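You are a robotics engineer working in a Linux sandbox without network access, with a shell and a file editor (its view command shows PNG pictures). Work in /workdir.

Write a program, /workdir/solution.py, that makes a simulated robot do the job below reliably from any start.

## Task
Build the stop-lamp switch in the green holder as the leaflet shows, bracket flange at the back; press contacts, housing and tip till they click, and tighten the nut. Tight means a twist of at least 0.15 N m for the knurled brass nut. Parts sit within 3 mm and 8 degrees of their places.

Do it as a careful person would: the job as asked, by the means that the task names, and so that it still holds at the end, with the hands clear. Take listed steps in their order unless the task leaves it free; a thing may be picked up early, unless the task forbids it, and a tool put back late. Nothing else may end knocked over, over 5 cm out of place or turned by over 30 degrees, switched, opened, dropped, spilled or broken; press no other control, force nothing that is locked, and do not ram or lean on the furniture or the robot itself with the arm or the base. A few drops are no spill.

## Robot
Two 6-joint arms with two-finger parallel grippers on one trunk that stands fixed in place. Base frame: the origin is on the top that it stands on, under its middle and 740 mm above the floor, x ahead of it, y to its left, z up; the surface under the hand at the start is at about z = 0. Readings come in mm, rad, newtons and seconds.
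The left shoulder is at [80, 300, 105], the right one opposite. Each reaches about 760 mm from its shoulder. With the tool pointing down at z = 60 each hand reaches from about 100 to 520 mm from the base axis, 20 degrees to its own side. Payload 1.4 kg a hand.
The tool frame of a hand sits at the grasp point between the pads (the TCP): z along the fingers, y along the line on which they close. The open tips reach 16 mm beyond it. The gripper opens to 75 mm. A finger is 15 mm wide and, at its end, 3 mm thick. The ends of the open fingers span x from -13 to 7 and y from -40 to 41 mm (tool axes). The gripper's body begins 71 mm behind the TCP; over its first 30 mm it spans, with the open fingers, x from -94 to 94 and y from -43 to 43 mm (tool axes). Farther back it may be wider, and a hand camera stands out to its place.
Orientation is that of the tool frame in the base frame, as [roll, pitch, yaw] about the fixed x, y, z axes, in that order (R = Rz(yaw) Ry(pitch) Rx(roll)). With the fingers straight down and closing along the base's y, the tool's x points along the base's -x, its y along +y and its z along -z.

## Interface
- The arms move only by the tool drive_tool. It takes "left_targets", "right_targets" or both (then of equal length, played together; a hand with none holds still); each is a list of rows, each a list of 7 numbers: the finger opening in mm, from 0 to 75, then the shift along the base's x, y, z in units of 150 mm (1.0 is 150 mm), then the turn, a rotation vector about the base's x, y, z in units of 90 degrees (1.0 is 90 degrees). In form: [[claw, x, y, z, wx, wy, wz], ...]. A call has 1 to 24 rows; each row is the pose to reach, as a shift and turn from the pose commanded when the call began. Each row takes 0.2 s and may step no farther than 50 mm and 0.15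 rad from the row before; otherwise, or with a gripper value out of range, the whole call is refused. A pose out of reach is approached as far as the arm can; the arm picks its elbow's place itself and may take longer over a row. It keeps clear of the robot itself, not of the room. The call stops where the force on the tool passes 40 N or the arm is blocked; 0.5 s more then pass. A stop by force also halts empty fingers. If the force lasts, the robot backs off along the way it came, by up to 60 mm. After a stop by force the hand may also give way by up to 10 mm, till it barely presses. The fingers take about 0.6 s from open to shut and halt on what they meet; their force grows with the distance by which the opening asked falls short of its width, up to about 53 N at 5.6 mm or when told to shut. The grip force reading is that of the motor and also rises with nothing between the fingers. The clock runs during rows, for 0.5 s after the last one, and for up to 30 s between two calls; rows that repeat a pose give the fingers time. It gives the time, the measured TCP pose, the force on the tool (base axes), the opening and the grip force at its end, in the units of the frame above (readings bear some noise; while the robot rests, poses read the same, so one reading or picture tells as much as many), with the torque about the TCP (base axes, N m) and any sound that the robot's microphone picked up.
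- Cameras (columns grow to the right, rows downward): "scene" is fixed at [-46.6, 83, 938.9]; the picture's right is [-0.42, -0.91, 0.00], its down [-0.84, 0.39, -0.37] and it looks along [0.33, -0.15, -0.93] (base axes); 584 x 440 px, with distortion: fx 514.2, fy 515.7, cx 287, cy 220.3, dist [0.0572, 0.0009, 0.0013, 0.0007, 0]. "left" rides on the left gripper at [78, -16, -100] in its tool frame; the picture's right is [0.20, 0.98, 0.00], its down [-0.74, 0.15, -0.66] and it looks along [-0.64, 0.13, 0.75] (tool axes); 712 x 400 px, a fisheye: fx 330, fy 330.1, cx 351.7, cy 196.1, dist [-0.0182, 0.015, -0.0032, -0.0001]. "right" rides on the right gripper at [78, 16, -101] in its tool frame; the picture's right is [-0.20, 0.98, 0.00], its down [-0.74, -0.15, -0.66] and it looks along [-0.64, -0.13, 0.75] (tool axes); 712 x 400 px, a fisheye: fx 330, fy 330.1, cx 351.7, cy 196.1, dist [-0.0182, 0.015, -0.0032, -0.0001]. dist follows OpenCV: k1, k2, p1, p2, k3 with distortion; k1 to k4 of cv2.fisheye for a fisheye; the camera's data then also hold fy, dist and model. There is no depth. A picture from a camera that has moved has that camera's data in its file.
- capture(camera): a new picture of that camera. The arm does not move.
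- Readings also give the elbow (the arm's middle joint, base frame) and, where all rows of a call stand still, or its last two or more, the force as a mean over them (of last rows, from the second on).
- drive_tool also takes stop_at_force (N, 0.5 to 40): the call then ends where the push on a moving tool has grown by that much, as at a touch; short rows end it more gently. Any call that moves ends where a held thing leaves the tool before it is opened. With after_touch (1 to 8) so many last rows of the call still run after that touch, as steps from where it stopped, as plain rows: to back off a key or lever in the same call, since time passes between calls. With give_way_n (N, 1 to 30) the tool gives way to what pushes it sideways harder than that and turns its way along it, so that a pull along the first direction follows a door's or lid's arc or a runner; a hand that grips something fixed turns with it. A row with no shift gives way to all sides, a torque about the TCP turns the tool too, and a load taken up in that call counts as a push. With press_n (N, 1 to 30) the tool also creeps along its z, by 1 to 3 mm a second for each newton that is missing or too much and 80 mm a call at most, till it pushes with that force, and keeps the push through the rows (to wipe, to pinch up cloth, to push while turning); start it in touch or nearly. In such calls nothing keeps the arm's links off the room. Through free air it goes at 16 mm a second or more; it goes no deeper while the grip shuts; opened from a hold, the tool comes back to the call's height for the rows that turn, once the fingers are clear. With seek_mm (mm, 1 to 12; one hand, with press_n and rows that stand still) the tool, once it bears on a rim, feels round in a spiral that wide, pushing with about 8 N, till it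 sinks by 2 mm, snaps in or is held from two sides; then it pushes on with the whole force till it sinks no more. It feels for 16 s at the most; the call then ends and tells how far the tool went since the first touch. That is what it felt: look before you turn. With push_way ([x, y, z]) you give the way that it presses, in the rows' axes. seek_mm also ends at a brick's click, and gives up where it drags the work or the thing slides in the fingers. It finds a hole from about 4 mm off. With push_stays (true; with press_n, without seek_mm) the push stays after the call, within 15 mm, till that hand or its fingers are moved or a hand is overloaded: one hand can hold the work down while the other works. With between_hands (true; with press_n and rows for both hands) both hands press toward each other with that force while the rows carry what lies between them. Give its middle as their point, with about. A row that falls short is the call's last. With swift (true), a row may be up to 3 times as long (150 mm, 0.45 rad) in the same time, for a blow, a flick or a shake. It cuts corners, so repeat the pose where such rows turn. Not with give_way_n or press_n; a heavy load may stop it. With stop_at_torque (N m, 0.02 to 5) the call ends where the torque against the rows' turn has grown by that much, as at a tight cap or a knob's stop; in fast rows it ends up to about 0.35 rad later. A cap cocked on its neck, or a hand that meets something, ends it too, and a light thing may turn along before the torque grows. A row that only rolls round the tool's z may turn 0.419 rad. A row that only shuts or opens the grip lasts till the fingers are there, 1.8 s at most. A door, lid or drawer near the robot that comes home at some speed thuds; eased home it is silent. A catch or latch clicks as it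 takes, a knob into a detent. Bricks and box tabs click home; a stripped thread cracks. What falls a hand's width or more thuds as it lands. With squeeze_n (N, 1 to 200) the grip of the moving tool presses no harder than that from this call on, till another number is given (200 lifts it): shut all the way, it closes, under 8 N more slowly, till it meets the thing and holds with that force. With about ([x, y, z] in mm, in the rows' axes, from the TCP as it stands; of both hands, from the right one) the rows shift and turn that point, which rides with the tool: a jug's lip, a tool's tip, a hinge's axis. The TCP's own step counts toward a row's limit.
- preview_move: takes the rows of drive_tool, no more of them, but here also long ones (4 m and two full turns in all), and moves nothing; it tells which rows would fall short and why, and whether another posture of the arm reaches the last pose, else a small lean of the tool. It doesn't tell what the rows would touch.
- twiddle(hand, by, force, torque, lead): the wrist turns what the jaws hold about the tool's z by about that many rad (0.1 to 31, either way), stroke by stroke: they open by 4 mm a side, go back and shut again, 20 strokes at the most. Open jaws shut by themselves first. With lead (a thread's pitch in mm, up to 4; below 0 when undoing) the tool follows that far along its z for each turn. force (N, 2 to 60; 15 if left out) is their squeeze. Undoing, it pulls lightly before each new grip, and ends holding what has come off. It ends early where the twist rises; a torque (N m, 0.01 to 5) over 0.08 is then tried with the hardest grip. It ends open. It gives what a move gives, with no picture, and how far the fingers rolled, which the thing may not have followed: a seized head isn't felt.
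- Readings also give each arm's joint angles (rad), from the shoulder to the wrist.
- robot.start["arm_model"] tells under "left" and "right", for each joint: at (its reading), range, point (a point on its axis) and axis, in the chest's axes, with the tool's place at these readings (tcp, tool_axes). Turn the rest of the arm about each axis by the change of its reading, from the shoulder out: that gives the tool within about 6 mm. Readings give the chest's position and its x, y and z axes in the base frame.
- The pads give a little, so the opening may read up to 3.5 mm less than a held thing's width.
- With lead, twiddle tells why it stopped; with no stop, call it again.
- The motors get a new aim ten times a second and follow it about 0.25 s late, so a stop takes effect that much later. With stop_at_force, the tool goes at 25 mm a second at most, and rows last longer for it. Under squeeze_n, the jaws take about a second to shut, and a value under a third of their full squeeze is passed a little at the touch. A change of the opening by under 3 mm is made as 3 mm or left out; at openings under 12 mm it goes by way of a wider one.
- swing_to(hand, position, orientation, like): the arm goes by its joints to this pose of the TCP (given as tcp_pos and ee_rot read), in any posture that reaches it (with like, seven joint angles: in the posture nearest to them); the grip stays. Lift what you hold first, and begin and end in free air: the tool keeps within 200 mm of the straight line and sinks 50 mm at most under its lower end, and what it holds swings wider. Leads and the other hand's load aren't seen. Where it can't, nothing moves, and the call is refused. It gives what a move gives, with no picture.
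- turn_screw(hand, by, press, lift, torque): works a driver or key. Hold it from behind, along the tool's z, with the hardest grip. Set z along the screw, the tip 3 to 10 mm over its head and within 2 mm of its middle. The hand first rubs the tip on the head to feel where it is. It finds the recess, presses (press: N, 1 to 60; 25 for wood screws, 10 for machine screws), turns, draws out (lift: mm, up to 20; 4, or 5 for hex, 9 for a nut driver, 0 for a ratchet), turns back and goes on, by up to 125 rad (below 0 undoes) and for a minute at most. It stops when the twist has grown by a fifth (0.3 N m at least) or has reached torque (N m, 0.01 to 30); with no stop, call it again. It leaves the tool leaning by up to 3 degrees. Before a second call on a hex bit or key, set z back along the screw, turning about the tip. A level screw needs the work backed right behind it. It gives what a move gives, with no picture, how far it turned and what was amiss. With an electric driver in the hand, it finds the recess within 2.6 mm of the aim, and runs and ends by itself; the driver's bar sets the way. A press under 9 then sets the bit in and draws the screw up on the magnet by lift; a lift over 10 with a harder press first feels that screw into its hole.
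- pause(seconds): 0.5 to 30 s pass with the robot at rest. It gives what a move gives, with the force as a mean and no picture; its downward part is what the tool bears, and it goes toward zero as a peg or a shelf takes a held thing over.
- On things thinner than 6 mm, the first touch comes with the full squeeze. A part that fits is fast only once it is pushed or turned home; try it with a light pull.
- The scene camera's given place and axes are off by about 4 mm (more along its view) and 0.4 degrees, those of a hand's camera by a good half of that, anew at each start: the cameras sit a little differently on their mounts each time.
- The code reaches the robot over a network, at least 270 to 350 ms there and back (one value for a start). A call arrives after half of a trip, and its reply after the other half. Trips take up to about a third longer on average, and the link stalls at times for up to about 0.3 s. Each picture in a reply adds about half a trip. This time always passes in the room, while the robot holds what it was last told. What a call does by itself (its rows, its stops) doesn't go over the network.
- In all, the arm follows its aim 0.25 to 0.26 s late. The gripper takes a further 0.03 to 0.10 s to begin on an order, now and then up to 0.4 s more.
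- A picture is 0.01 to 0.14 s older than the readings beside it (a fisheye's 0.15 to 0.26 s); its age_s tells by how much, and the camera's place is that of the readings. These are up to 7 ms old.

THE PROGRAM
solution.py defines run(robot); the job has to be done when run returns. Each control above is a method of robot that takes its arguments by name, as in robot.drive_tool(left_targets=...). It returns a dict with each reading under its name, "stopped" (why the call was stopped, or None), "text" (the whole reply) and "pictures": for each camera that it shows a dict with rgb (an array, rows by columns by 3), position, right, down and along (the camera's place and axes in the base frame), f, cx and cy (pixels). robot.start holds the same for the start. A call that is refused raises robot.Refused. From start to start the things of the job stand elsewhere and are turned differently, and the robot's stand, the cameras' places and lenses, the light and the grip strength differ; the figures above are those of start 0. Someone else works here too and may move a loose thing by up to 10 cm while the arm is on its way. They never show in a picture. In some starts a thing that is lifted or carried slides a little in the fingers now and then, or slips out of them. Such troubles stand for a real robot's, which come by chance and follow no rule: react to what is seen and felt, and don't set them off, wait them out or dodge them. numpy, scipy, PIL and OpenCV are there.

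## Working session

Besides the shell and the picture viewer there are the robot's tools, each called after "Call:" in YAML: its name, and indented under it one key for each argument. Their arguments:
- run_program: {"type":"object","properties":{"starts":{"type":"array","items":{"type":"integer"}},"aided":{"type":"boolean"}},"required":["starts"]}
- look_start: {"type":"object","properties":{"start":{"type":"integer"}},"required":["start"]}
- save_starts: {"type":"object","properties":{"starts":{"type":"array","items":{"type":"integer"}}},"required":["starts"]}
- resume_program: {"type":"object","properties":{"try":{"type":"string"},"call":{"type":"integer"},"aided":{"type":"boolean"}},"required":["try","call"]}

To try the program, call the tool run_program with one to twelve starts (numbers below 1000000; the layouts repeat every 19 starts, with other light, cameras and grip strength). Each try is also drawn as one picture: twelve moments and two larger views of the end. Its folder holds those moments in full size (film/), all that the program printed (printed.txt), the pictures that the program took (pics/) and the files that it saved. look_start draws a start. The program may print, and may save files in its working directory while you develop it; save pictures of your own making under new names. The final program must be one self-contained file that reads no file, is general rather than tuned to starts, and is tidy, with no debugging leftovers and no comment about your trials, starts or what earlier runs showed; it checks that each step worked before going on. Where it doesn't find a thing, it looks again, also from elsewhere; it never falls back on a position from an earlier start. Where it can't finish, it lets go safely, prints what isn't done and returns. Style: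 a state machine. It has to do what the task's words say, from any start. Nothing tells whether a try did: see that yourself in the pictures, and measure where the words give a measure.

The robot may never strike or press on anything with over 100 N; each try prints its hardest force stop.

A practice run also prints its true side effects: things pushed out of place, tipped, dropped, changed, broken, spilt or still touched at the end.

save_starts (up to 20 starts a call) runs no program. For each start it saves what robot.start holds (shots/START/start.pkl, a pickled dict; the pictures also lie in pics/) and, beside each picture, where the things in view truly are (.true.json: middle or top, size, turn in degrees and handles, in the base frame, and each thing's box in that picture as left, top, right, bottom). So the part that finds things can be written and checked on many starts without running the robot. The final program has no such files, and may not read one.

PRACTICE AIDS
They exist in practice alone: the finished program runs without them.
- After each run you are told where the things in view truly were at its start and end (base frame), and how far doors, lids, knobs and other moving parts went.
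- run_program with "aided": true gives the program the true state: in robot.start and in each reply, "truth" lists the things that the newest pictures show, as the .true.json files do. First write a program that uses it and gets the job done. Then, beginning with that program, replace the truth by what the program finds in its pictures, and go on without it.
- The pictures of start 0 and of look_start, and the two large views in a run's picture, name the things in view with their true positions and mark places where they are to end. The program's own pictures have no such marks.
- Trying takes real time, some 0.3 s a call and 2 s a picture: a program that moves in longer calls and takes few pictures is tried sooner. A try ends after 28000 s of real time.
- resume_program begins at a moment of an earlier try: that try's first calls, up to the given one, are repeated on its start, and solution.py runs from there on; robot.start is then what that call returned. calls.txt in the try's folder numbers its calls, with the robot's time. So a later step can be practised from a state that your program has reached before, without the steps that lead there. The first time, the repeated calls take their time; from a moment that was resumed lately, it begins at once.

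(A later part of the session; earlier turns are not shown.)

```bash
cd /workdir && W=210 ./lg 025 34 | sed -n '1,125p'
```

```text
[2] right mount 0.72 [ 78.11  15.14 -97.31]
[4] left mount 0.71 [  78.69  -14.93 -103.67]
[7] register left 1 0.86 587 (7.4 6.9 2.5 | 2.5 2.6 0.4)
[9] register left 1 0.79 660 (3.5 0.8 -0.5 | 0.0 0.3 0.1)
[11] register left 1 0.89 564 (0.5 -1.0 -2.5 | -0.0 1.0 -0.2)
[13] register left 1 0.84 662 (-2.5 -1.1 -0.8 | -0.1 -0.2 0.0)
[17] register left 2 0.86 609 (2.7 0.5 1.4 | 0.1 -0.5 0.2)
[19] register left 1 0.86 591 (0.2 2.6 -1.4 | 0.1 -0.2 -0.0)
[23] register left 2 0.82 584 (1.5 1.3 -1.6 | 0.4 0.1 0.3)
[36] register right 1 0.78 617 (5.1 -9.7 7.5 | -3.5 1.6 0.9)
[38] register right 1 0.91 635 (2.3 0.1 -0.1 | 0.2 0.9 0.3)
[40] register right 1 0.9 584 (1.0 -2.8 -1.5 | 0.0 0.3 -0.2)
[69] == survey base t=124 cpu=8 mem=270
[69] fixture rack [(0.75, 3580, '<-55.2 133.6 -0.1 t0 y0>'), (0.48, 3660, '<-54.8 -134.1 -0.0 t0 y0>'), (0.48, 3660, '<-54.8 -134.1 -0.0 t0 y0>')]
[69] fixture stand [(0.83, 3941, '<-54.7 -134.7 -0.1 t0 y-0>'), (0.56, 3014, '<-54.7 -134.8 -0.0 t0 y-180>')]
[69] register left 2 0.82 395 (1.6 -3.4 1.7 | -0.1 0.0 0.4)
[69] register left 1 0.78 399 (0.7 -2.6 -0.3 | -0.0 0.1 0.3)
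[69] locate housing 3 [(np.float64(0.7), '<42.5 73.8 0.0 t0 y164>'), (np.float64(0.65), '<42.4 73.5 0.0 t0 y164>'), (0.06, '<137.7 -32.7 0.0 t0 y110>')]
[69] locate tip 6 [(np.float64(0.82), '<-140.6 -87.8 -0.0 t0 y-0>'), (0.2, '<181.7 -189.8 0.0 t0 y-0>'), (np.float64(0.18), '<185.7 -216.2 0.0 t0 y-0>')]
[69] locate base 15 [(np.float64(0.85), '<3.4 151.7 0.0 t0 y45>'), (np.float64(0.39), '<77.9 300.9 0.0 t0 y102>'), (np.float64(0.39), '<-1.1 298.6 -0.0 t0 y97>')]
[69] locate right contact 4 [(np.float64(0.78), '<-54.6 139.2 5.9 t0 y0>'), (np.float64(0.75), '<-54.9 138.0 5.9 t0 y0>'), (np.float64(0.68), '<-55.7 175.4 6.0 t0 y0>')]
[69] locate left contact 2 [(np.float64(0.68), '<-55.7 175.4 6.0 t0 y0>'), (0.02, '<-68.4 90.4 5.8 t0 y0>')]
[69] locate slider 23 [(np.float64(0.86), '<-41.6 -38.5 -0.0 t0 y22>'), (np.float64(0.43), '<-64.5 -274.5 -0.0 t0 y11>'), (np.float64(0.4), '<5.5 -300.9 0.0 t0 y45>')]
[69] locate bracket 8 [(np.float64(0.83), '<-74.3 -270.9 7.8 t34 y10>'), (np.float64(0.29), '<2.3 -305.6 7.8 t34 y-131>'), (np.float64(0.25), '<219.0 -190.5 7.8 t34 y-174>')]
[69] locate nut 21 [(np.float64(0.73), '<4.1 -305.1 0.0 t0 y-0>'), (0.21, '<-284.6 -370.1 -0.0 t0 y-0>'), (0.2, '<-311.4 -370.4 -0.0 t0 y-0>')]
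[69] locate plunger 37 [(np.float64(0.76), '<-130.1 34.6 -0.0 t0 y-0>'), (np.float64(0.28), '<-39.5 54.2 -0.0 t0 y-0>'), (np.float64(0.26), '<-3.9 -10.7 23.0 t0 y-0>')]
[69] locate spring 97 [(np.float64(0.58), '<-36.4 52.4 -0.2 t0 y-0>'), (np.float64(0.35), '<-59.1 302.8 -0.2 t0 y-0>'), (np.float64(0.32), '<-56.8 -120.0 -0.2 t0 y-0>')]
[69] locate washer 5 [(np.float64(0.92), '<-62.3 -135.1 4.8 t0 y-0>'), (np.float64(0.92), '<-62.3 -135.1 4.9 t0 y-0>'), (np.float64(0.92), '<-62.3 -135.1 4.8 t0 y-0>')]
[69] == find base t=124 cpu=38 mem=282
[69] way 0.2 537 2 {right <3.4 151.7 0.0 t0 y45> c0.0 lean0 cl45 w28 o37 d0.0 tip[ 0.  -0.8 13. ]} {right <0.0 -0.0 11.0 t0 y-180> c0.2 lean0 cl-180 w28 o33 d0.0 tip[ 0.  -0.8 13. ]}
[71] sight 0.84 True (-0.1 -0.5 0.1 | 0.0 -0.1 0.1)
[73] take 20.0 (-0.4 -0.4 0.0 | 0.0 0.2 0.1)
[74] register right 1 0.86 629 (1.8 -2.0 1.6 | 0.5 -0.1 -0.1)
[74] sight 0.82 True (0.2 -1.3 0.1 | 0.2 -0.0 0.1)
[75] take 1.0 (-1.0 -0.3 0.5 | -0.0 0.0 -0.1)
[76] sight 0.74 True (0.1 -0.4 0.1 | -0.0 0.3 -0.9)
[76] take 0.0 (-0.3 -0.0 -0.3 | -0.0 0.5 -0.9)
[77] shut 27.1 28.1 38.5
[79] weigh 1 0.8 0.77 245 (0.3 -0.1 -0.3 | 0.0 0.5 -0.1) 27.1
[79] carry {right <0.0 -0.0 11.0 t0 y-180> c0.2 lean0 cl-180 w28 o33 d0.0 tip[ 0.  -0.8 13. ]}
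[85] weigh 2 0.7 0.57 452 (0.7 0.2 -0.9 | -0.3 0.5 -0.3) 27.1
[86] moves 32:1.3,-1.0,1.6
[86] == insert base t=188 cpu=41 mem=284
[89] moves 27:1.2,-0.1,-0.7
[89] weigh 2 0.73 0.46 442 (-0.1 0.0 0.1 | -0.0 -0.3 -0.2) 27.1
[102] moves 26:1.3,0.2,0.8 25:0.2,-0.7,-0.3 24:-0.1,-0.5,-0.5 23:-0.0,-0.5,0.5 22:-1.2,-0.1,0.5 21:-0.6,0.4,-0.4 20:-0.7,0.8,0.2 18:-1.2,-0.1,-0.5 16:-0.6,0.0,0.7 14:-1.5,0.4,0.8 13:-0.8,-0.5,0.9 11:-1.1,0.1,1.
[102] sunk to (-1.7 0.9 1.6 | -0.1 -0.1 0.1)
[106] check base 0.83 0.93 432 (0.0 -0.3 -0.0 | 0.1 -1.0 -0.3) <0.0 -0.3 11.0 t1 y-0>
[106] == find rightcontact t=212 cpu=42 mem=284
[106] way 0.0 114 2 {right <-54.6 139.2 5.9 t0 y-180> c0.0 lean0 cl-180 w10 o19 d0.0 tip[ 0.  -0.8 20. ]} {right <-0.1 -9.3 15.2 t0 y180> c0.0 lean0 cl180 w10 o15 d0.0 tip[ 0.  -0.8 20. ]}
[110] sight 0.75 True (-0.3 1.1 0.0 | -0.0 -0.0 0.0)
[111] take 13.0 (1.6 -0.2 -0.0 | 0.1 -0.1 -0.0)
[112] sight 0.3 True (-0.2 1.6 0.0 | -0.0 0.0 -0.0)
[112] TROUBLE take it isn't where it was
[112] == recover rightcontact t=225 cpu=43 mem=284
[114] == audit rightcontact t=230 cpu=43 mem=284
[118] check base 0.85 0.97 484 (-0.2 0.1 0.1 | 0.7 -0.3 0.4) <-0.2 0.1 11.1 t1 y0>
[118] == find rightcontact t=236 cpu=43 mem=284
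[120] locate right contact 3 [(0.8, '<-55.2 138.1 5.9 t0 y0>'), (0.78, '<-55.2 138.1 5.9 t0 y0>'), (0.03, '<-54.7 96.5 5.8 t0 y0>')]
[124] leaning 0.31 0.27 <-61.9 138.0 46.9 t161 y-20>
[124] inspect right contact 0.31 <-55.2 141.6 5.9 t0 y0>
[126] locate right contact 4 [(0.58, '<-54.0 139.5 5.9 t0 y0>'), (0.58, '<-54.1 139.4 5.9 t0 y0>'), (0.31, '<-41.9 137.3 21.8 t90 y-90>')]
[128] locate right contact 4 [(0.66, '<-54.8 137.0 5.9 t0 y-0>'), (0.56, '<-54.6 137.0 5.9 t0 y0>'), (0.04, '<-58.6 97.7 5.8 t0 y0>')]
[130] register right 1 0.85 731 (-2.3 -0.7 -0.5 | -0.2 -0.4 0.1)
[130] locate right contact 3 [(0.62, '<-54.8 139.5 5.9 t0 y0>'), (0.51, '<-54.0 139.7 5.9 t0 y0>'), (0.0, '<-65.5 82.7 5.8 t0 y0>')]
[132] locate right contact 3 [(0.72, '<-55.2 137.1 5.9 t0 y0>'), (0.63, '<-54.9 137.9 5.9 t0 y0>'), (0.25, '<-54.3 94.7 5.8 t0 y0>')]
[134] register right 4 0.77 266 (-0.5 -0.7 2.1 | -0.3 0.1 0.1)
[134] locate right contact 1 [(0.02, '<-61.1 78.7 5.8 t0 y0>')]
[136] locate right contact 5 [(0.26, '<-254.2 -362.8 0.5 t90 y-85>'), (0.25, '<46.8 -362.7 0.5 t90 y83>'), (0.25, '<-13.7 -362.9 0.5 t90 y84>')]
[139] locate right contact 1 [(0.32, '<-30.9 -363.0 0.5 t90 y-90>')]
[141] locate right contact 5 [(0.29, '<-72.1 -362.7 0.5 t90 y85>'), (0.27, '<-17.0 -362.3 0.5 t90 y85>'), (0.26, '<37.6 -361.4 0.5 t90 y82>')]
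[143] locate right contact 5 [(0.32, '<12.1 -359.6 0.5 t90 y84>'), (0.3, '<2.4 -359.7 0.5 t90 y-85>'), (0.25, '<125.6 -359.9 0.5 t90 y85>')]
[145] locate right contact 4 [(0.73, '<-55.7 137.4 5.9 t0 y0>'), (0.71, '<-55.7 137.4 5.9 t0 y0>'), (0.18, '<-65.5 63.1 5.8 t0 y0>')]
[147] locate right contact 0 []
[149] locate right contact 4 [(0.73, '<-54.8 138.1 5.9 t0 y0>'), (0.73, '<-54.8 138.1 5.9 t0 y0>'), (0.13, '<-50.2 157.5 6.0 t0 y0>')]
[151] locate right contact 3 [(0.7, '<-55.2 137.6 5.9 t0 y0>'), (0.7, '<-55.2 137.6 5.9 t0 y0>'), (0.04, '<-38.1 91.9 5.8 t0 y0>')]
[153] locate right contact 4 [(0.8, '<-55.2 139.0 5.9 t0 y0>'), (0.79, '<-55.2 139.0 5.9 t0 y0>'), (0.11, '<-54.7 153.1 6.0 t0 y0>')]
[155] locate right contact 3 [(0.79, '<-54.2 136.9 5.9 t0 y0>'), (0.78, '<-54.2 136.9 5.9 t0 y0>'), (0.02, '<-51.2 89.1 5.8 t0 y0>')]
[158] register left 1 0.81 430 (2.0 -3.1 0.7 | 0.3 0.7 0.1)
[158] locate right contact 2 [(0.11, '<-48.0 133.2 5.9 t0 y0>'), (0.02, '<-60.1 189.8 6.0 t0 y0>')]
[160] locate right contact 0 []
[162] locate right contact 3 [(0.77, '<-55.3 137.7 5.9 t0 y0>'), (0.76, '<-55.3 137.7 5.9 t0 y0>'), (0.0, '<-46.0 92.9 5.8 t0 y0>')]
[164] register left 1 0.82 390 (1.5 -2.9 1.6 | 0.1 0.1 0.3)
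[164] locate right contact 2 [(0.71, '<-54.6 136.4 5.9 t0 y-0>'), (0.68, '<-54.5 136.1 5.9 t0 y-0>')]
[166] register left 4 0.77 399 (0.9 -2.3 -0.2 | 0.1 0.1 0.2)
[166] locate right contact 3 [(0.74, '<-54.6 136.1 5.9 t0 y0>'), (0.72, '<-54.6 136.0 5.9 t0 y0>'), (0.03, '<-65.5 98.0 5.8 t0 y0>')]
[168] register left 2 0.93 276 (-1.3 -2.4 -0.1 | -0.2 -0.3 -0.1)
[168] locate right contact 0 []
[170] locate right contact 4 [(0.75, '<-53.6 136.9 5.9 t0 y0>'), (0.74, '<-53.5 136.9 5.9 t0 y0>'), (0.01, '<-68.2 84.9 5.8 t0 y0>')]
[173] locate right contact 2 [(0.14, '<191.2 120.7 0.5 t90 y-59>'), (0.01, '<-64.0 86.8 5.8 t0 y0>')]
[175] locate right contact 2 [(0.67, '<-56.1 136.9 5.9 t0 y0>'), (0.66, '<-56.1 136.9 5.9 t0 y0>')]
[177] locate right contact 7 [(0.32, '<100.0 -363.9 0.5 t90 y-85>'), (0.31, '<-108.7 -363.2 0.5 t90 y84>'), (0.31, '<100.6 -363.9 0.5 t90 y-85>')]
[180] locate right contact 1 [(0.11, '<219.2 -155.9 0.5 t90 y162>')]
[182] locate right contact 1 [(0.16, '<171.8 -182.9 0.5 t90 y118>')]
[185] locate right contact 1 [(0.27, '<-165.9 -360.6 0.5 t90 y-84>')]
[187] locate right contact 3 [(0.7, '<-55.3 137.7 5.9 t0 y0>'), (0.7, '<-55.2 137.7 5.9 t0 y0>'), (0.05, '<-48.8 78.0 5.8 t0 y0>')]
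[189] locate right contact 1 [(0.14, '<146.4 143.6 0.5 t90 y168>')]
[191] locate right contact 1 [(0.16, '<168.8 -122.5 0.5 t90 y-6>')]
[193] register left 4 0.69 260 (2.2 1.5 -1.4 | 0.3 0.0 -0.0)
[193] locate right contact 0 []
[195] locate right contact 4 [(0.44, '<-53.3 137.5 5.9 t0 y0>'), (0.37, '<-56.0 137.7 5.9 t0 y0>'), (0.17, '<181.9 -132.3 0.5 t90 y-146>')]
[198] register left 4 0.68 317 (-2.9 -1.6 0.5 | -0.5 -0.0 0.2)
[198] locate right contact 2 [(0.19, '<-65.0 135.6 5.9 t0 y0>'), (0.0, '<-49.4 188.3 6.0 t0 y0>')]
[200] locate right contact 0 []
[202] locate right contact 0 []
[204] register left 4 0.68 233 (0.7 0.3 1.3 | -0.3 0.1 0.4)
[204] locate right contact 2 [(0.24, '<-37.6 135.8 5.9 t0 y0>'), (0.03, '<-70.8 85.3 5.8 t0 y0>')]
[204] TROUBLE find it is nowhere to be seen
[204] == recover rightcontact t=412 cpu=65 mem=284
[206] == audit rightcontact t=429 cpu=65 mem=284
[211] check base 0.83 0.97 463 (-0.2 -0.0 -0.0 | 0.6 -0.3 0.1) <-0.2 -0.0 11.0 t1 y0>
[211] == find rightcontact t=440 cpu=66 mem=284
[213] locate right contact 3 [(0.73, '<-55.1 137.6 5.9 t0 y0>'), (0.71, '<-55.1 137.6 5.9 t0 y0>'), (0.03, '<-54.9 96.7 5.8 t0 y0>')]
[217] inspect right contact 0.83 <-55.2 138.2 5.9 t0 y0>
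[217] way 5.0 114 22 {right <-55.2 138.2 5.9 t0 y-180> c5.0 lean0 cl-180 w10 o19 d0.0 tip[ 0.  -0.8 20. ]} {right <-0.2 -9.0 15.1 t0 y-180> c0.0 lean0 cl-180 w10 o15 d0.0 tip[ 0.  -0.8 20. ]}
[219] sight 0.76 True (0.2 0.1 -0.0 | 0.0 -0.0 0.0)
[222] take 13.0 (0.5 -0.8 -0.5 | -0.1 0.1 -0.1)
[223] sight 0.78 True (0.1 0.4 -0.0 | 0.0 -0.0 -0.0)
[225] take 1.0 (-0.1 1.4 0.2 | 0.4 0.2 -0.2)
[226] sight 0.82 True (-0.1 0.1 -0.0 | 0.0 0.0 -0.0)
[229] take 0.0 (-0.2 0.2 -0.5 | -0.2 0.2 -0.0)
[230] shut 8.5 9.8 43.9
[235] moves 49:0.3,-1.4,-0.1 55:1.0,-1.0,0.5 62:0.7,-1.3,0.1
[235] weigh 1 0.96 0.93 51 (-0.4 -0.2 -0.5 | 0.2 0.4 -0.0) 8.5
[235] carry {right <-0.2 -9.0 15.1 t0 y-180> c0.0 lean0 cl-180 w10 o15 d0.0 tip[ 0.  -0.8 20. ]}
```

```bash
cd /workdir && ls runs/025_start34/snap | grep jpg | head -20; cat sheet.py; python3 sheet.py a 4 1 - runs/025_start34/snap/0110*.jpg runs/025_start34/snap/0112*.jpg runs/025_start34/snap/0124*.jpg runs/025_start34/snap/0223*.jpg; grep -h "contact" runs/025_start*/log.txt | grep -v locate | grep "TROUBLE" | head; for n in 37 40 42 47; do echo == $n; grep -B4 "isn't where it was" runs/025_start$n/log.txt | cut -c1-150 | grep "sight\|take\|TROUB"; done
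```

```text
0071_base_take.jpg
0074_base_take.jpg
0076_base_take.jpg
0079_base_grasp.jpg
0085_base_align.jpg
0089_base_insert.jpg
0106_base_check.jpg
0110_rightcontact_take.jpg
0112_rightcontact_take.jpg
0118_rightcontact_audit.jpg
0124_rightcontact_find.jpg
0211_rightcontact_audit.jpg
0217_rightcontact_find.jpg
0219_rightcontact_take.jpg
0223_rightcontact_take.jpg
0226_rightcontact_take.jpg
0235_rightcontact_grasp.jpg
0240_rightcontact_align.jpg
0244_rightcontact_insert.jpg
0268_rightcontact_check.jpg
import sys,cv2,numpy as np,glob,os
# sheet.py out cols scale x0,y0,x1,y1 files...
out,cols,sc,box=sys.argv[1],int(sys.argv[2]),float(sys.argv[3]),sys.argv[4]
ims=[]
for f in sys.argv[5:]:
    im=cv2.imread(f)
    if box!='-':
        x0,y0,x1,y1=map(int,box.split(','));im=im[y0:y1,x0:x1]
    im=cv2.resize(im,None,fx=sc,fy=sc,interpolation=cv2.INTER_CUBIC)
    cv2.putText(im,os.path.basename(f)[:-4],(3,16),0,0.55,(0,0,255),2);ims.append(im)
h=max(i.shape[0] for i in ims);w=max(i.shape[1] for i in ims)
ims=[cv2.copyMakeBorder(i,0,h-i.shape[0],0,w-i.shape[1],0) for i in ims]
while len(ims)%cols: ims.append(ims[0]*0)
cv2.imwrite('v/'+out+'.png',np.vstack([np.hstack(ims[k:k+cols]) for k in range(0,len(ims),cols)]))
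== 37
[390] sight 0.29 True (0.1 3.5 0.1 | -0.0 -0.0 0.0)
[390] TROUBLE take it isn't where it was
[1260] sight -0.0 True (-0.0 -0.0 0.0 | 0.0 -0.0 0.0)
[1260] TROUBLE take it isn't where it was
== 40
[166] sight 0.28 True (-0.3 3.2 0.1 | -0.0 0.0 -0.0)
[166] TROUBLE take it isn't where it was
== 42
[169] sight 0.3 True (-0.3 4.4 0.1 | -0.1 0.0 -0.0)
[169] TROUBLE take it isn't where it was
== 47
[194] sight 0.29 True (0.5 4.9 0.1 | -0.1 0.0 -0.0)
[194] TROUBLE take it isn't where it was
[313] sight 0.29 True (0.1 4.7 0.1 | -0.1 0.0 -0.0)
[313] TROUBLE take it isn't where it was
[327] sight 0.29 True (0.2 3.9 0.1 | -0.0 -0.0 0.0)
[327] TROUBLE take it isn't where it was
[380] sight 0.25 True (-0.1 3.9 0.1 | -0.1 0.0 -0.0)
[380] TROUBLE take it isn't where it was
[394] sight 0.29 True (0.3 1.5 0.0 | -0.0 -0.0 0.0)
[394] TROUBLE take it isn't where it was
[468] sight 0.0 False (0.0 -0.0 -0.0 | 0.0 0.0 0.0)
[468] TROUBLE take it isn't where it was
```

View /workdir/v/a.png

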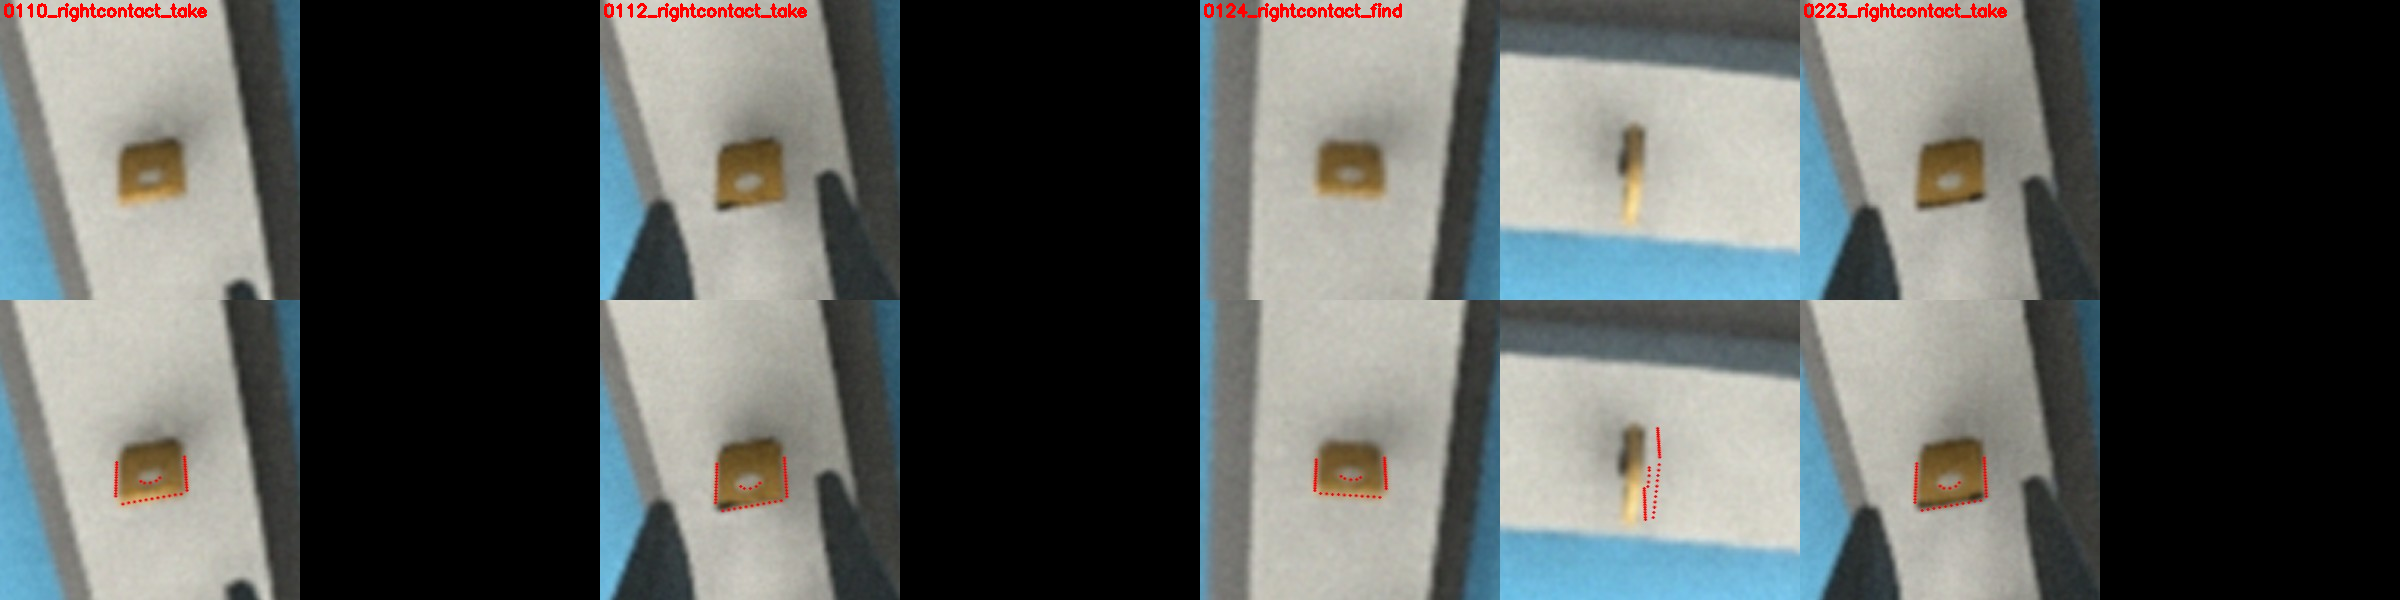

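```bash
cd /workdir && W=420 ./lg 025 34 | sed -n '196,285p' | grep -v "register\|locate"
```

```text
[354] carry {right <0.4 0.1 29.1 t0 y180> c2.4 lean0 cl180 w8 o13 d4.5 tip[ 0.  -0.8  7.5]}
[359] host base 0.77 348 (-0.2 0.2 0.1 | -0.2 -0.0 -0.4)
[359] weigh 2 0.54 0.62 54 (0.5 0.2 -0.1 | -0.2 0.5 0.0) 7.6
[359] weigh 2 0.54 0.66 54 (0.9 0.2 -0.7 | 0.2 0.5 -0.0) 7.6
[359] weigh 2 0.64 0.92 33 (3.6 0.4 -5.4 | -0.6 0.4 -0.0) 7.6
[359] way 7.5 10115 43 {right <32.0 -148.4 -0.2 t0 y-0> c5.1 lean0 cl0 w8 o13 d0.3 tip[-0.2 -3.6  1.4]} {right <32.0 -148.4 -0.2 t0 y-0> c0.5 lean8 cl0 w8 o17 d0.0 tip[ 0.  -1.1  7.6]} {right <0.3 0.3 29.2 t0 y180> c1.9 lean8 cl180 w8 o13 d4.5 tip[ 0.  -1.1  7.6]}
[359] carry {right <32.0 -148.4 -0.2 t0 y-0> c5.1 lean0 cl0 w8 o13 d0.3 tip[-0.2 -3.6  1.4]}
[359] == put_down spring t=687 cpu=85 mem=284
[362] weigh 1 0.59 0.52 24 (-0.2 0.0 -0.0 | -0.6 -0.6 0.0) 7.6
[367] moves 6:-2.0,-1.6,-0.4 4:-1.4,-1.4,0.8 3:-2.3,-0.1,1.1(9N)
[367] == find spring t=713 cpu=85 mem=284
[367] way 2.4 5204 37 {right <32.0 -148.4 -0.2 t0 y-0> c0.5 lean8 cl0 w8 o17 d0.0 tip[ 0.  -1.1  7.6]} {right <0.3 0.3 29.2 t0 y180> c1.9 lean8 cl180 w8 o13 d4.5 tip[ 0.  -1.1  7.6]}
[369] sight 0.6 True (-0.3 -2.2 0.1 | -0.0 0.1 0.0)
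[370] take 11.9 (1.1 -0.0 0.8 | 0.5 -0.1 0.3)
[371] sight 0.65 True (0.0 0.2 0.0 | -0.0 0.1 0.0)
[372] take 1.0 (-0.5 -0.6 -0.0 | 0.2 -0.0 0.1)
[373] sight 0.72 True (-0.2 -0.4 0.0 | -0.0 0.0 -0.0)
[375] take 0.0 (0.2 0.4 0.2 | 0.0 -0.0 -0.0)
[376] shut 7.4 8.2 43.0
[378] weigh 1 0.58 0.4 28 (-0.3 -0.2 -0.1 | 0.6 -0.5 -0.1) 7.4
[378] carry {right <0.3 0.3 29.2 t0 y180> c1.9 lean8 cl180 w8 o13 d4.5 tip[ 0.  -1.1  7.6]}
[382] host base 0.76 339 (0.0 -0.0 0.0 | 0.0 0.0 -0.1)
[382] weigh 2 0.76 0.55 60 (-0.2 -0.0 -0.7 | 0.4 -3.4 -0.0) 7.4
[383] moves 48:-1.0,-2.8,-1.1
[383] == insert spring t=741 cpu=89 mem=284
[386] moves 43:-1.0,0.0,-0.5
[386] host base 0.7 326 (-0.0 -0.0 0.0 | 0.1 0.0 -0.1)
[386] weigh 2 0.59 0.66 49 (-0.3 0.3 0.3 | 0.5 -0.2 0.1) 7.4
[392] moves 41:1.0,0.4,0.1 40:0.4,1.2,-0.3 39:0.4,0.0,0.8 38:-0.6,-1.0,-0.9(4N) 37:-0.5,-1.0,0.0(4N) 36:-0.7,-1.2,0.8(7N)
[392] stall 0 -2.6
[395] moves 43:0.6,-0.1,0.1
[395] host base 0.78 330 (-0.5 -0.6 -0.1 | 0.3 -0.3 0.3)
[395] weigh 2 0.8 0.52 47 (-0.2 -0.2 -0.1 | 0.4 -1.7 -0.1) 7.4
[400] moves 41:-0.4,0.1,0.8 40:-0.3,-0.3,-0.3 39:-0.5,-0.5,0.2 38:-1.0,-0.6,0.4 37:-0.5,-1.5,1.1(9N)
[400] stall 0 -0.5
[403] moves 43:0.0,-1.3,-0.4
[403] host base 0.78 322 (-0.0 -0.0 -0.1 | -0.0 0.0 0.2)
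[403] weigh 2 0.85 0.68 58 (0.4 -0.1 -0.2 | 0.4 0.6 -0.0) 7.4
[411] moves 42:0.4,-0.8,0.2 41:-0.2,-0.1,-0.8 40:-0.2,-0.1,0.2 39:0.1,0.2,0.9 38:-0.4,-0.1,0.4 36:-0.5,0.5,0.0 35:-0.6,1.1,1.0 34:-0.6,1.3,1.6(7N)
[411] stall 0 -2.9
[414] moves 43:-0.7,1.2,-0.7
[414] host base 0.79 326 (0.0 -0.0 -0.0 | -0.1 0.1 0.0)
[414] weigh 2 0.79 0.56 47 (-0.1 0.1 -0.1 | 0.1 -1.0 0.1) 7.4
[422] moves 41:-1.2,-0.7,-0.4 40:0.2,-1.2,-0.5 39:-0.2,-0.8,-0.1 38:0.3,-0.4,0.4 37:-0.6,-0.1,-0.7 36:-0.5,-0.1,0.1(3N) 35:-0.1,-0.3,1.0(5N) 34:-0.1,-0.7,1.6(8N)
[422] stall 0 -2.9
[425] moves 43:0.4,-0.3,-0.2
[425] host base 0.74 328 (-0.0 -0.0 0.0 | -0.1 -0.1 -0.0)
[425] weigh 2 0.73 0.57 47 (-0.0 0.0 -0.1 | -0.1 -0.3 0.0) 7.4
[432] moves 42:0.6,0.5,1.3 41:-0.2,0.2,-1.1 40:0.6,0.5,1.0 39:0.3,-0.1,0.4 38:0.2,0.2,0.8 36:-0.4,-0.1,-0.1(6N) 35:-0.4,-0.1,0.9(6N)
[432] stall 0 -2.5
[432] TROUBLE insert it jams at the entry
[432] == recover spring t=797 cpu=91 mem=284
[436] moves 65:-0.2,-0.8,-0.3 71:-1.1,-0.3,-0.7 77:-0.2,-0.0,0.5
[436] carry {right <0.3 0.3 29.2 t0 y180> c1.9 lean8 cl180 w8 o13 d4.5 tip[ 0.  -1.1  7.6]}
[439] host base 0.8 343 (-0.0 0.0 -0.0 | -0.0 -0.1 -0.0)
[439] weigh 2 0.89 0.55 59 (-0.3 0.1 0.4 | -0.2 0.0 0.0) 7.4
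[440] moves 48:-0.2,2.0,-0.9
[440] == insert spring t=808 cpu=92 mem=284
[443] moves 43:-1.0,-0.6,-0.9
[443] host base 0.76 317 (0.0 -0.0 -0.0 | -0.0 0.1 -0.0)
[443] weigh 2 0.71 0.6 51 (0.2 -0.2 0.1 | 0.3 0.9 -0.1) 7.4
[452] moves 41:0.9,-0.6,0.7 40:-0.0,-0.7,0.7 39:0.3,0.0,0.5 38:0.1,-1.0,-0.1 37:0.3,-0.7,0.3 36:0.2,-0.3,0.8 35:0.5,-0.6,1.1(3N) 34:0.5,-0.3,1.4(10N) 34:0.5,-0.1,2.1(6N)
[452] sunk to (0.5 -0.1 6.8 | 0.0 -0.1 0.0)
[458] moves 33:0.3,0.4,3.1(5N) 33:0.8,-0.1,3.0(5N) 33:1.7,-0.4,2.5(5N) 33:0.6,-1.6,2.2(8N) 33:1.4,-1.4,2.5(5N) 33:1.6,-0.2,2.8(8N)
[458] TROUBLE insert it stops short of its seat
[458] == recover spring t=829 cpu=92 mem=284
[462] moves 66:0.8,-1.2,0.6 72:0.7,-1.3,-0.0 78:0.9,-1.6,0.1
[462] way 12.4 10114 178 {right <32.0 -148.4 -0.2 t0 y-0> c5.1 lean3 cl0 w8 o13 d0.0 tip[-0.1 -1.5  7.4]} {right <32.0 -148.4 -0.2 t0 y-0> c0.5 lean8 cl0 w8 o17 d0.0 tip[ 0.  -1.1  7.6]} {right <-0.3 -0.3 29.0 t0 y180> c6.9 lean8 cl180 w8 o13 d4.5 tip[ 0.  -1.1  7.6]}
[462] carry {right <32.0 -148.4 -0.2 t0 y-0> c5.1 lean3 cl0 w8 o13 d0.0 tip[-0.1 -1.5  7.4]}
[462] == put_down spring t=835 cpu=98 mem=284
[465] weigh 1 0.85 0.41 28 (-0.1 -0.2 -0.1 | 0.2 0.2 -0.0) 7.4
[473] moves 6:-0.8,-0.0,-0.9 4:-1.0,-1.2,-2.0 3:0.2,0.8,-0.5 1:0.7,1.3,0.7 0:0.6,0.8,0.7 -1:0.8,0.6,1.4(5N)
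[473] == find spring t=863 cpu=98 mem=284
[473] way 7.4 5204 161 {right <32.0 -148.4 -0.2 t0 y-0> c0.5 lean8 cl0 w8 o17 d0.0 tip[ 0.  -1.1  7.6]} {right <-0.3 -0.3 29.0 t0 y180> c6.9 lean8 cl180 w8 o13 d4.5 tip[ 0.  -1.1  7.6]}
[475] sight 0.67 True (1.9 1.6 -0.0 | -0.0 -0.0 -0.0)
[476] take 11.9 (1.0 0.3 -0.5 | 0.0 -0.6 0.0)
[477] sight 0.7 True (0.0 0.5 0.0 | 0.0 -0.0 -0.0)
[478] take 1.0 (0.7 0.5 0.2 | 0.1 -0.2 -0.1)
[479] sight 0.68 True (-0.0 0.1 0.0 | 0.1 0.0 -0.0)
[483] take 0.0 (-0.6 -0.4 0.2 | 0.0 0.1 -0.2)
[484] shut 7.4 8.2 47.4
[486] weigh 1 0.64 0.47 26 (-0.2 -0.3 -0.0 | 0.4 -0.4 -0.1) 7.4
[486] carry {right <-0.3 -0.3 29.0 t0 y180> c6.9 lean8 cl180 w8 o13 d4.5 tip[ 0.  -1.1  7.6]}
[490] host base 0.81 345 (0.1 0.0 -0.0 | 0.1 0.0 0.0)
[490] weigh 2 0.83 0.52 60 (0.3 0.2 -0.5 | -0.4 1.5 0.1) 7.4
[491] moves 48:-2.5,-2.8,-0.1
[491] == insert spring t=896 cpu=105 mem=284
[494] moves 43:-0.5,1.1,-0.5
[494] host base 0.81 331 (0.1 0.1 -0.0 | -0.0 0.0 -0.1)
[494] weigh 2 0.7 0.65 56 (-0.0 0.0 -0.2 | -0.1 -1.0 0.0) 7.4
```

```bash
cd /workdir && for r in runs/024_start* runs/025_start*; do echo "== $r"; awk '/== find spring/{f=1} /== find slider/{f=0} f' $r/log.txt | grep -B1 -E "sunk to" | head -2 | cut -c1-260; awk '/== find spring/{f=1} /== find slider/{f=0} f' $r/log.txt | grep -E "carry|check spring" | sed -n '1p;$p' | cut -c1-160; awk '/== find spring/{f=1} /== find slider/{f=0} f' $r/log.txt | grep -c stall; done
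```

```text
== runs/024_start26
0
== runs/024_start27
[227] moves 42:-0.1,-0.2,-0.3 41:-0.0,-0.0,-0.2 40:0.3,0.3,-0.5 39:0.6,0.5,-0.3 38:1.0,0.8,-0.8 37:0.3,1.2,-0.4 35:0.8,0.7,-0.4(3N) 34:0.3,0.7,0.3(7N) 34:0.1,1.0,1.1(8N)
[227] sunk to (0.1 1.0 5.6 | -0.0 -0.1 0.3)
[210] carry {right <0.4 -0.2 29.1 t0 y180> c3.1 lean15 cl180 w8 o13 d4.5 tip[ 0.  -1.9  5.9]}
[231] check spring 0.53 0.52 48 (0.0 -0.1 0.5 | 0.9 0.2 0.0) <0.5 0.1 29.6 t1 y-0>
0
== runs/024_start28
[500] moves 41:-0.4,-0.4,-0.6 40:-0.5,0.0,-0.4 39:-0.4,-0.8,0.0 38:-0.1,-0.6,0.9 37:0.7,0.1,1.2 36:0.6,0.0,1.3 35:0.8,-0.0,1.6 34:0.4,0.0,1.2(4N) 34:0.5,0.2,2.0(4N)
[500] sunk to (0.5 0.2 6.5 | -0.0 -0.0 0.0)
[483] carry {right <0.5 -0.4 29.1 t0 y-180> c3.9 lean23 cl-180 w8 o13 d4.5 tip[ 0.  -2.5  6.1]}
[504] check spring 0.59 0.5 82 (-0.3 0.1 -0.0 | 0.1 -0.0 0.0) <0.2 -0.3 29.0 t0 y-0>
0
== runs/024_start29
[227] moves 42:-0.2,-0.2,-1.1 41:-0.0,-0.5,-1.3 40:0.3,-0.3,-0.7 39:0.5,0.1,0.0 37:0.6,0.2,0.1 36:0.9,0.4,0.3 35:1.0,1.0,1.1 34:0.7,0.1,0.9 33:0.8,0.3,1.6
[227] sunk to (0.8 0.3 6.1 | 0.1 -0.2 -0.3)
[210] carry {right <0.2 0.0 29.0 t0 y180> c2.3 lean8 cl-180 w8 o13 d4.5 tip[ 0.  -1.4  5.6]}
[231] check spring 0.79 0.55 54 (-0.1 -0.1 -0.5 | 0.3 0.4 -0.0) <0.1 0.0 28.5 t0 y-1>
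0
== runs/024_start30
[248] moves 41:-0.3,0.4,0.0 40:-0.3,-0.3,-0.9 39:-0.7,0.0,-0.3 38:-0.1,-1.1,-0.3 37:0.1,-0.9,0.7 36:0.4,-1.3,0.6 35:0.3,-1.2,0.4 34:0.0,-0.7,1.1(4N) 33:0.1,-1.0,1.5(4N)
[248] sunk to (0.1 -1.0 6.0 | -0.0 0.3 -0.2)
[220] carry {right <0.5 0.0 29.0 t0 y180> c2.9 lean15 cl180 w8 o13 d4.5 tip[ 0.  -1.9  5.9]}
[252] check spring 0.8 0.41 49 (0.1 -0.0 -0.1 | -0.9 0.1 -0.0) <0.6 0.2 28.8 t1 y-0>
1
== runs/024_start31
[258] moves 42:-0.8,0.1,-1.1 41:-0.5,0.3,0.0 40:-0.3,-0.3,0.7 39:0.1,1.0,0.7 38:0.1,0.6,0.7 37:0.2,1.2,0.5 36:-0.2,0.7,-0.1 34:-0.5,1.1,0.2 34:-0.3,1.2,0.7(4N)
[258] sunk to (-0.3 1.2 5.2 | 0.2 -0.0 0.1)
[212] carry {right <0.2 0.5 29.2 t0 y0> c1.8 lean0 cl0 w8 o13 d4.5 tip[ 0.  -0.8  7.5]}
[262] check spring 0.54 0.66 114 (-0.3 0.2 0.9 | -0.3 -1.0 -0.0) <-0.1 0.4 30.1 t1 y0>
0
== runs/025_start32
[246] moves 42:-0.1,0.2,-0.2 41:-0.1,0.3,0.4 40:-0.2,-0.0,-1.2 38:-0.3,0.8,-0.2 37:0.1,1.1,0.5 36:0.4,0.7,1.4 35:-0.1,0.8,0.9 34:0.0,0.4,0.6 34:-0.4,0.7,1.0
[246] sunk to (-0.4 0.7 5.5 | 0.1 0.0 0.3)
[227] carry {right <-0.2 0.1 29.1 t0 y180> c2.3 lean8 cl180 w8 o13 d4.5 tip[ 0.  -1.1  7.6]}
[250] check spring 0.74 0.48 95 (0.0 -0.2 0.1 | -0.5 0.8 0.0) <-0.2 -0.5 29.1 t1 y-0>
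0
== runs/025_start33
[291] moves 42:0.3,0.4,0.1 41:-0.3,-0.2,-0.2 40:-0.3,0.2,-1.3 39:-0.7,0.3,-1.2 38:-0.8,0.0,-1.3 37:-0.7,0.4,-0.4 35:-0.3,-0.1,0.6 34:-0.7,-0.3,0.7(6N) 34:-0.5,-0.6,1.5(7N)
[291] sunk to (-0.5 -0.6 6.0 | -0.0 0.0 -0.2)
[244] carry {right <0.4 -0.4 29.0 t0 y180> c2.5 lean0 cl-180 w8 o13 d4.5 tip[ 0.  -0.8  7.5]}
[404] carry {right <-173.3 25.9 -0.2 t0 y45> c5.2 lean7 cl46 w8 o13 d0.0 tip[0.5 5.6 8.9]}
8
== runs/025_start34
[452] moves 41:0.9,-0.6,0.7 40:-0.0,-0.7,0.7 39:0.3,0.0,0.5 38:0.1,-1.0,-0.1 37:0.3,-0.7,0.3 36:0.2,-0.3,0.8 35:0.5,-0.6,1.1(3N) 34:0.5,-0.3,1.4(10N) 34:0.5,-0.1,2.1(6N)
[452] sunk to (0.5 -0.1 6.8 | 0.0 -0.1 0.0)
[333] carry {right <32.0 -148.4 -0.2 t0 y-0> c6.3 lean29 cl-0 w8 o13 d0.0 tip[0.1 2.6 8.6]}
[507] check spring 0.54 0.38 90 (0.3 -0.1 0.3 | -0.7 0.5 0.0) <0.2 -0.4 29.3 t1 y-0>
5
== runs/025_start35
[230] moves 41:0.2,0.2,-0.3 40:0.1,1.3,0.5 39:-0.9,-0.5,-2.0 38:-0.6,-0.5,-1.7 37:-0.6,-0.3,-1.0 36:0.1,-0.5,-0.3 35:-0.3,-0.1,0.3 34:-0.1,-0.0,0.8(3N) 34:-0.2,-0.1,0.1(3N)
[230] sunk to (-0.2 -0.1 4.6 | 0.1 -0.0 0.1)
[212] carry {right <0.6 -0.4 29.0 t0 y180> c1.8 lean8 cl-180 w8 o13 d4.5 tip[ 0.  -1.1  7.6]}
[234] check spring 0.68 0.45 94 (-0.8 0.1 -0.4 | -0.4 0.4 0.0) <-0.3 0.2 28.7 t1 y0>
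0
== runs/025_start36
[297] moves 41:-0.2,-0.2,-1.1 40:0.5,-0.7,0.9 39:-0.3,0.9,1.7 38:-0.1,-0.8,0.4 37:0.4,-0.9,-0.5 36:0.4,-0.8,0.1 35:0.4,-0.9,0.1 34:-0.2,0.1,0.8(4N) 33:0.1,-0.3,1.2(3N)
[297] sunk to (0.1 -0.3 5.7 | 0.1 0.0 0.4)
[261] carry {right <-0.3 0.4 29.1 t0 y180> c2.2 lean0 cl179 w8 o13 d4.5 tip[ 0.  -0.8  7.5]}
[301] check spring 0.71 0.43 113 (0.4 -0.2 0.9 | -0.5 0.0 0.0) <0.4 -0.4 29.8 t0 y-0>
2
== runs/025_start37
[481] moves 42:-0.3,0.9,0.5 41:-0.3,-0.5,-0.4 40:1.0,0.8,0.1 39:0.6,-0.0,-1.1 38:0.4,-0.1,-0.5 37:0.4,-0.1,0.0 35:0.1,-0.2,0.6(5N) 34:-0.2,0.1,1.4(4N) 34:-0.2,0.1,1.8(4N)
[481] sunk to (-0.2 0.1 6.5 | -0.2 -0.1 -0.2)
[464] carry {right <0.5 -0.4 29.1 t0 y180> c1.8 lean8 cl-180 w8 o13 d4.5 tip[ 0.  -1.1  7.6]}
[485] check spring 0.72 0.66 116 (-0.7 -1.2 1.2 | 1.5 0.1 -0.0) <-0.2 -0.9 30.3 t2 y-0>
0
== runs/025_start40
[279] moves 42:0.5,0.5,0.2 41:0.0,0.7,0.4 40:-0.6,-0.2,0.2 39:0.0,1.1,-1.2 38:-1.0,0.1,-2.1 36:-0.6,0.6,-1.0 35:-0.5,0.7,-0.4 34:-0.2,-0.2,-0.1 32:-0.4,0.2,0.1 32:-0.2,0.3,0.2(3N)
[279] sunk to (-0.2 0.3 3.2 | 0.2 -0.1 0.2)
[261] carry {right <0.5 -0.1 29.0 t0 y180> c4.4 lean30 cl180 w8 o13 d3.0 tip[ 0.  -2.9  6.5]}
[283] check spring 0.61 0.44 85 (-0.1 0.3 -0.2 | -0.3 0.0 0.0) <0.4 0.2 28.8 t0 y-0>
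0
== runs/025_start42
0
== runs/025_start47
[550] moves 41:0.3,-1.2,0.1 40:-0.0,-1.4,-0.9 39:0.2,-0.4,-0.1 38:0.5,0.7,0.1 37:0.1,-0.3,0.0 36:0.1,0.4,0.3 35:0.5,1.0,0.2 34:0.4,0.9,0.2(5N) 33:0.4,0.9,1.0(5N)
[550] sunk to (0.4 0.9 5.5 | -0.1 -0.0 0.2)
[505] carry {right <-178.1 12.5 1.1 t18 y90> c11.4 lean42 cl90 w8 o17 d0.0 tip[0.  0.4 8.9]}
[554] check spring 0.46 0.56 55 (0.1 0.0 -0.1 | -0.4 0.1 -0.0) <0.5 -0.3 28.9 t0 y0>
0
```

```bash
cd /workdir && W=260 ./lg 025 34 | sed -n '458,500p'; ls runs/025_start34/snap | grep "nut.*jpg"
```

```text
[801] moves 78:-0.3,-1.2,-0.8 77:-0.1,-1.6,0.0 76:0.4,-1.4,0.2 75:0.4,-1.4,1.2 74:0.5,-1.4,0.4 73:0.2,-0.3,0.6 72:-0.1,-0.4,-0.6 69:0.2,-0.8,0.9 68:0.3,-0.4,1.4 66:0.1,-0.9,2.4
[801] sunk to (0.1 -0.9 6.1 | -0.2 -0.1 0.2)
[805] register left 4 0.67 485 (0.1 -0.1 -0.0 | -0.0 -0.1 -0.0)
[805] check washer 0.78 1.0 127 (-0.2 0.4 0.2 | -2.0 -0.5 -0.0) <-0.3 0.8 62.4 t2 y2>
[805] == find nut t=1352 cpu=134 mem=284
[805] way 2.7 4421 173 {right <4.1 -305.1 0.0 t0 y135> c2.1 lean15 cl135 w24 o33 d0.0 tip[ 0.  -0.1  3.4]} {right <-0.2 0.4 69.2 t0 y17> c0.5 lean15 cl17 w24 o29 d0.0 tip[ 0.  -0.1  3.4]}
[808] register right 1 0.94 361 (1.2 2.2 0.1 | -0.1 -0.2 -0.3)
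[808] sight 0.68 True (-0.2 0.4 0.2 | 0.0 -0.1 0.0)
[811] take 11.6 (0.7 -0.1 -0.4 | 0.1 -0.1 -0.1)
[812] sight 0.56 True (0.2 0.1 0.1 | 0.0 -0.2 -0.0)
[815] take 1.0 (1.1 -0.2 -0.6 | 0.3 -0.4 0.1)
[816] sight 0.56 True (-0.1 0.0 0.1 | 0.1 -0.1 0.0)
[818] take 0.0 (1.5 2.2 -2.2 | 0.9 -0.4 0.0)
[826] TROUBLE take the fingers can't get down beside it
[826] == recover nut t=1386 cpu=136 mem=284
[828] == audit nut t=1392 cpu=137 mem=284
[832] check washer 0.73 1.0 102 (-0.2 0.2 -0.3 | -0.7 1.5 -0.0) <-0.3 0.6 62.0 t2 y2>
[832] == find nut t=1400 cpu=137 mem=284
[834] locate nut 3 [(0.85, '<4.2 -304.6 0.0 t0 y-0>'), (0.3, '<56.9 -368.1 11.7 t90 y161>'), (0.19, '<-53.7 -367.0 11.7 t90 y175>')]
[834] inspect nut 0.0 False
[838] locate nut 13 [(0.84, '<5.9 -303.1 0.0 t0 y-0>'), (0.27, '<-69.5 -365.9 11.7 t90 y-169>'), (0.18, '<-17.9 -364.6 11.7 t90 y164>')]
[840] locate nut 15 [(0.83, '<4.2 -304.8 0.0 t0 y-0>'), (0.22, '<4.4 -368.1 11.7 t90 y-178>'), (0.19, '<55.8 -365.3 11.7 t90 y166>')]
[842] locate nut 4 [(0.74, '<3.7 -303.1 0.0 t0 y-0>'), (0.2, '<6.0 -363.7 11.7 t90 y-177>'), (0.19, '<-127.6 -365.1 11.7 t90 y172>')]
[844] locate nut 1 [(0.79, '<4.8 -304.4 0.0 t0 y-0>')]
[846] locate nut 3 [(0.7, '<4.9 -304.5 0.0 t0 y-0>'), (0.16, '<125.2 -362.9 11.7 t90 y164>'), (0.11, '<-5.8 -367.8 11.7 t90 y-175>')]
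[848] locate nut 9 [(0.8, '<3.4 -303.9 0.0 t0 y-0>'), (0.19, '<-45.3 -359.2 11.7 t90 y32>'), (0.11, '<188.5 -360.4 0.0 t0 y-0>')]
[850] locate nut 8 [(0.8, '<3.7 -303.9 0.0 t0 y-0>'), (0.14, '<40.3 -360.3 0.0 t0 y-0>'), (0.14, '<-153.5 -358.4 11.7 t90 y33>')]
[852] locate nut 0 []
[854] locate nut 0 []
[856] locate nut 0 []
[858] locate nut 0 []
[860] locate nut 0 []
[863] register left 4 0.81 429 (2.3 -3.5 0.6 | 0.4 0.7 0.1)
[863] locate nut 0 []
[865] locate nut 0 []
[867] locate nut 0 []
[869] register left 1 0.81 392 (1.1 -2.3 1.6 | 0.1 0.2 0.4)
[869] locate nut 0 []
[871] register left 1 0.83 399 (0.6 -2.4 -0.0 | 0.1 0.2 0.3)
[871] locate nut 0 []
[873] locate nut 1 [(0.77, '<4.0 -305.8 0.0 t0 y-0>')]
[875] locate nut 10 [(0.78, '<3.4 -304.7 0.0 t0 y-0>'), (0.2, '<5.0 -363.8 11.7 t90 y83>'), (0.13, '<-263.5 -363.2 11.7 t90 y-173>')]
[877] locate nut 16 [(0.83, '<4.9 -305.8 0.0 t0 y-0>'), (0.21, '<-223.5 -370.7 -0.0 t0 y-0>'), (0.19, '<-101.4 -368.8 11.7 t90 y173>')]
0808_nut_take.jpg
0812_nut_take.jpg
0816_nut_take.jpg
0832_nut_audit.jpg
0911_nut_audit.jpg
```

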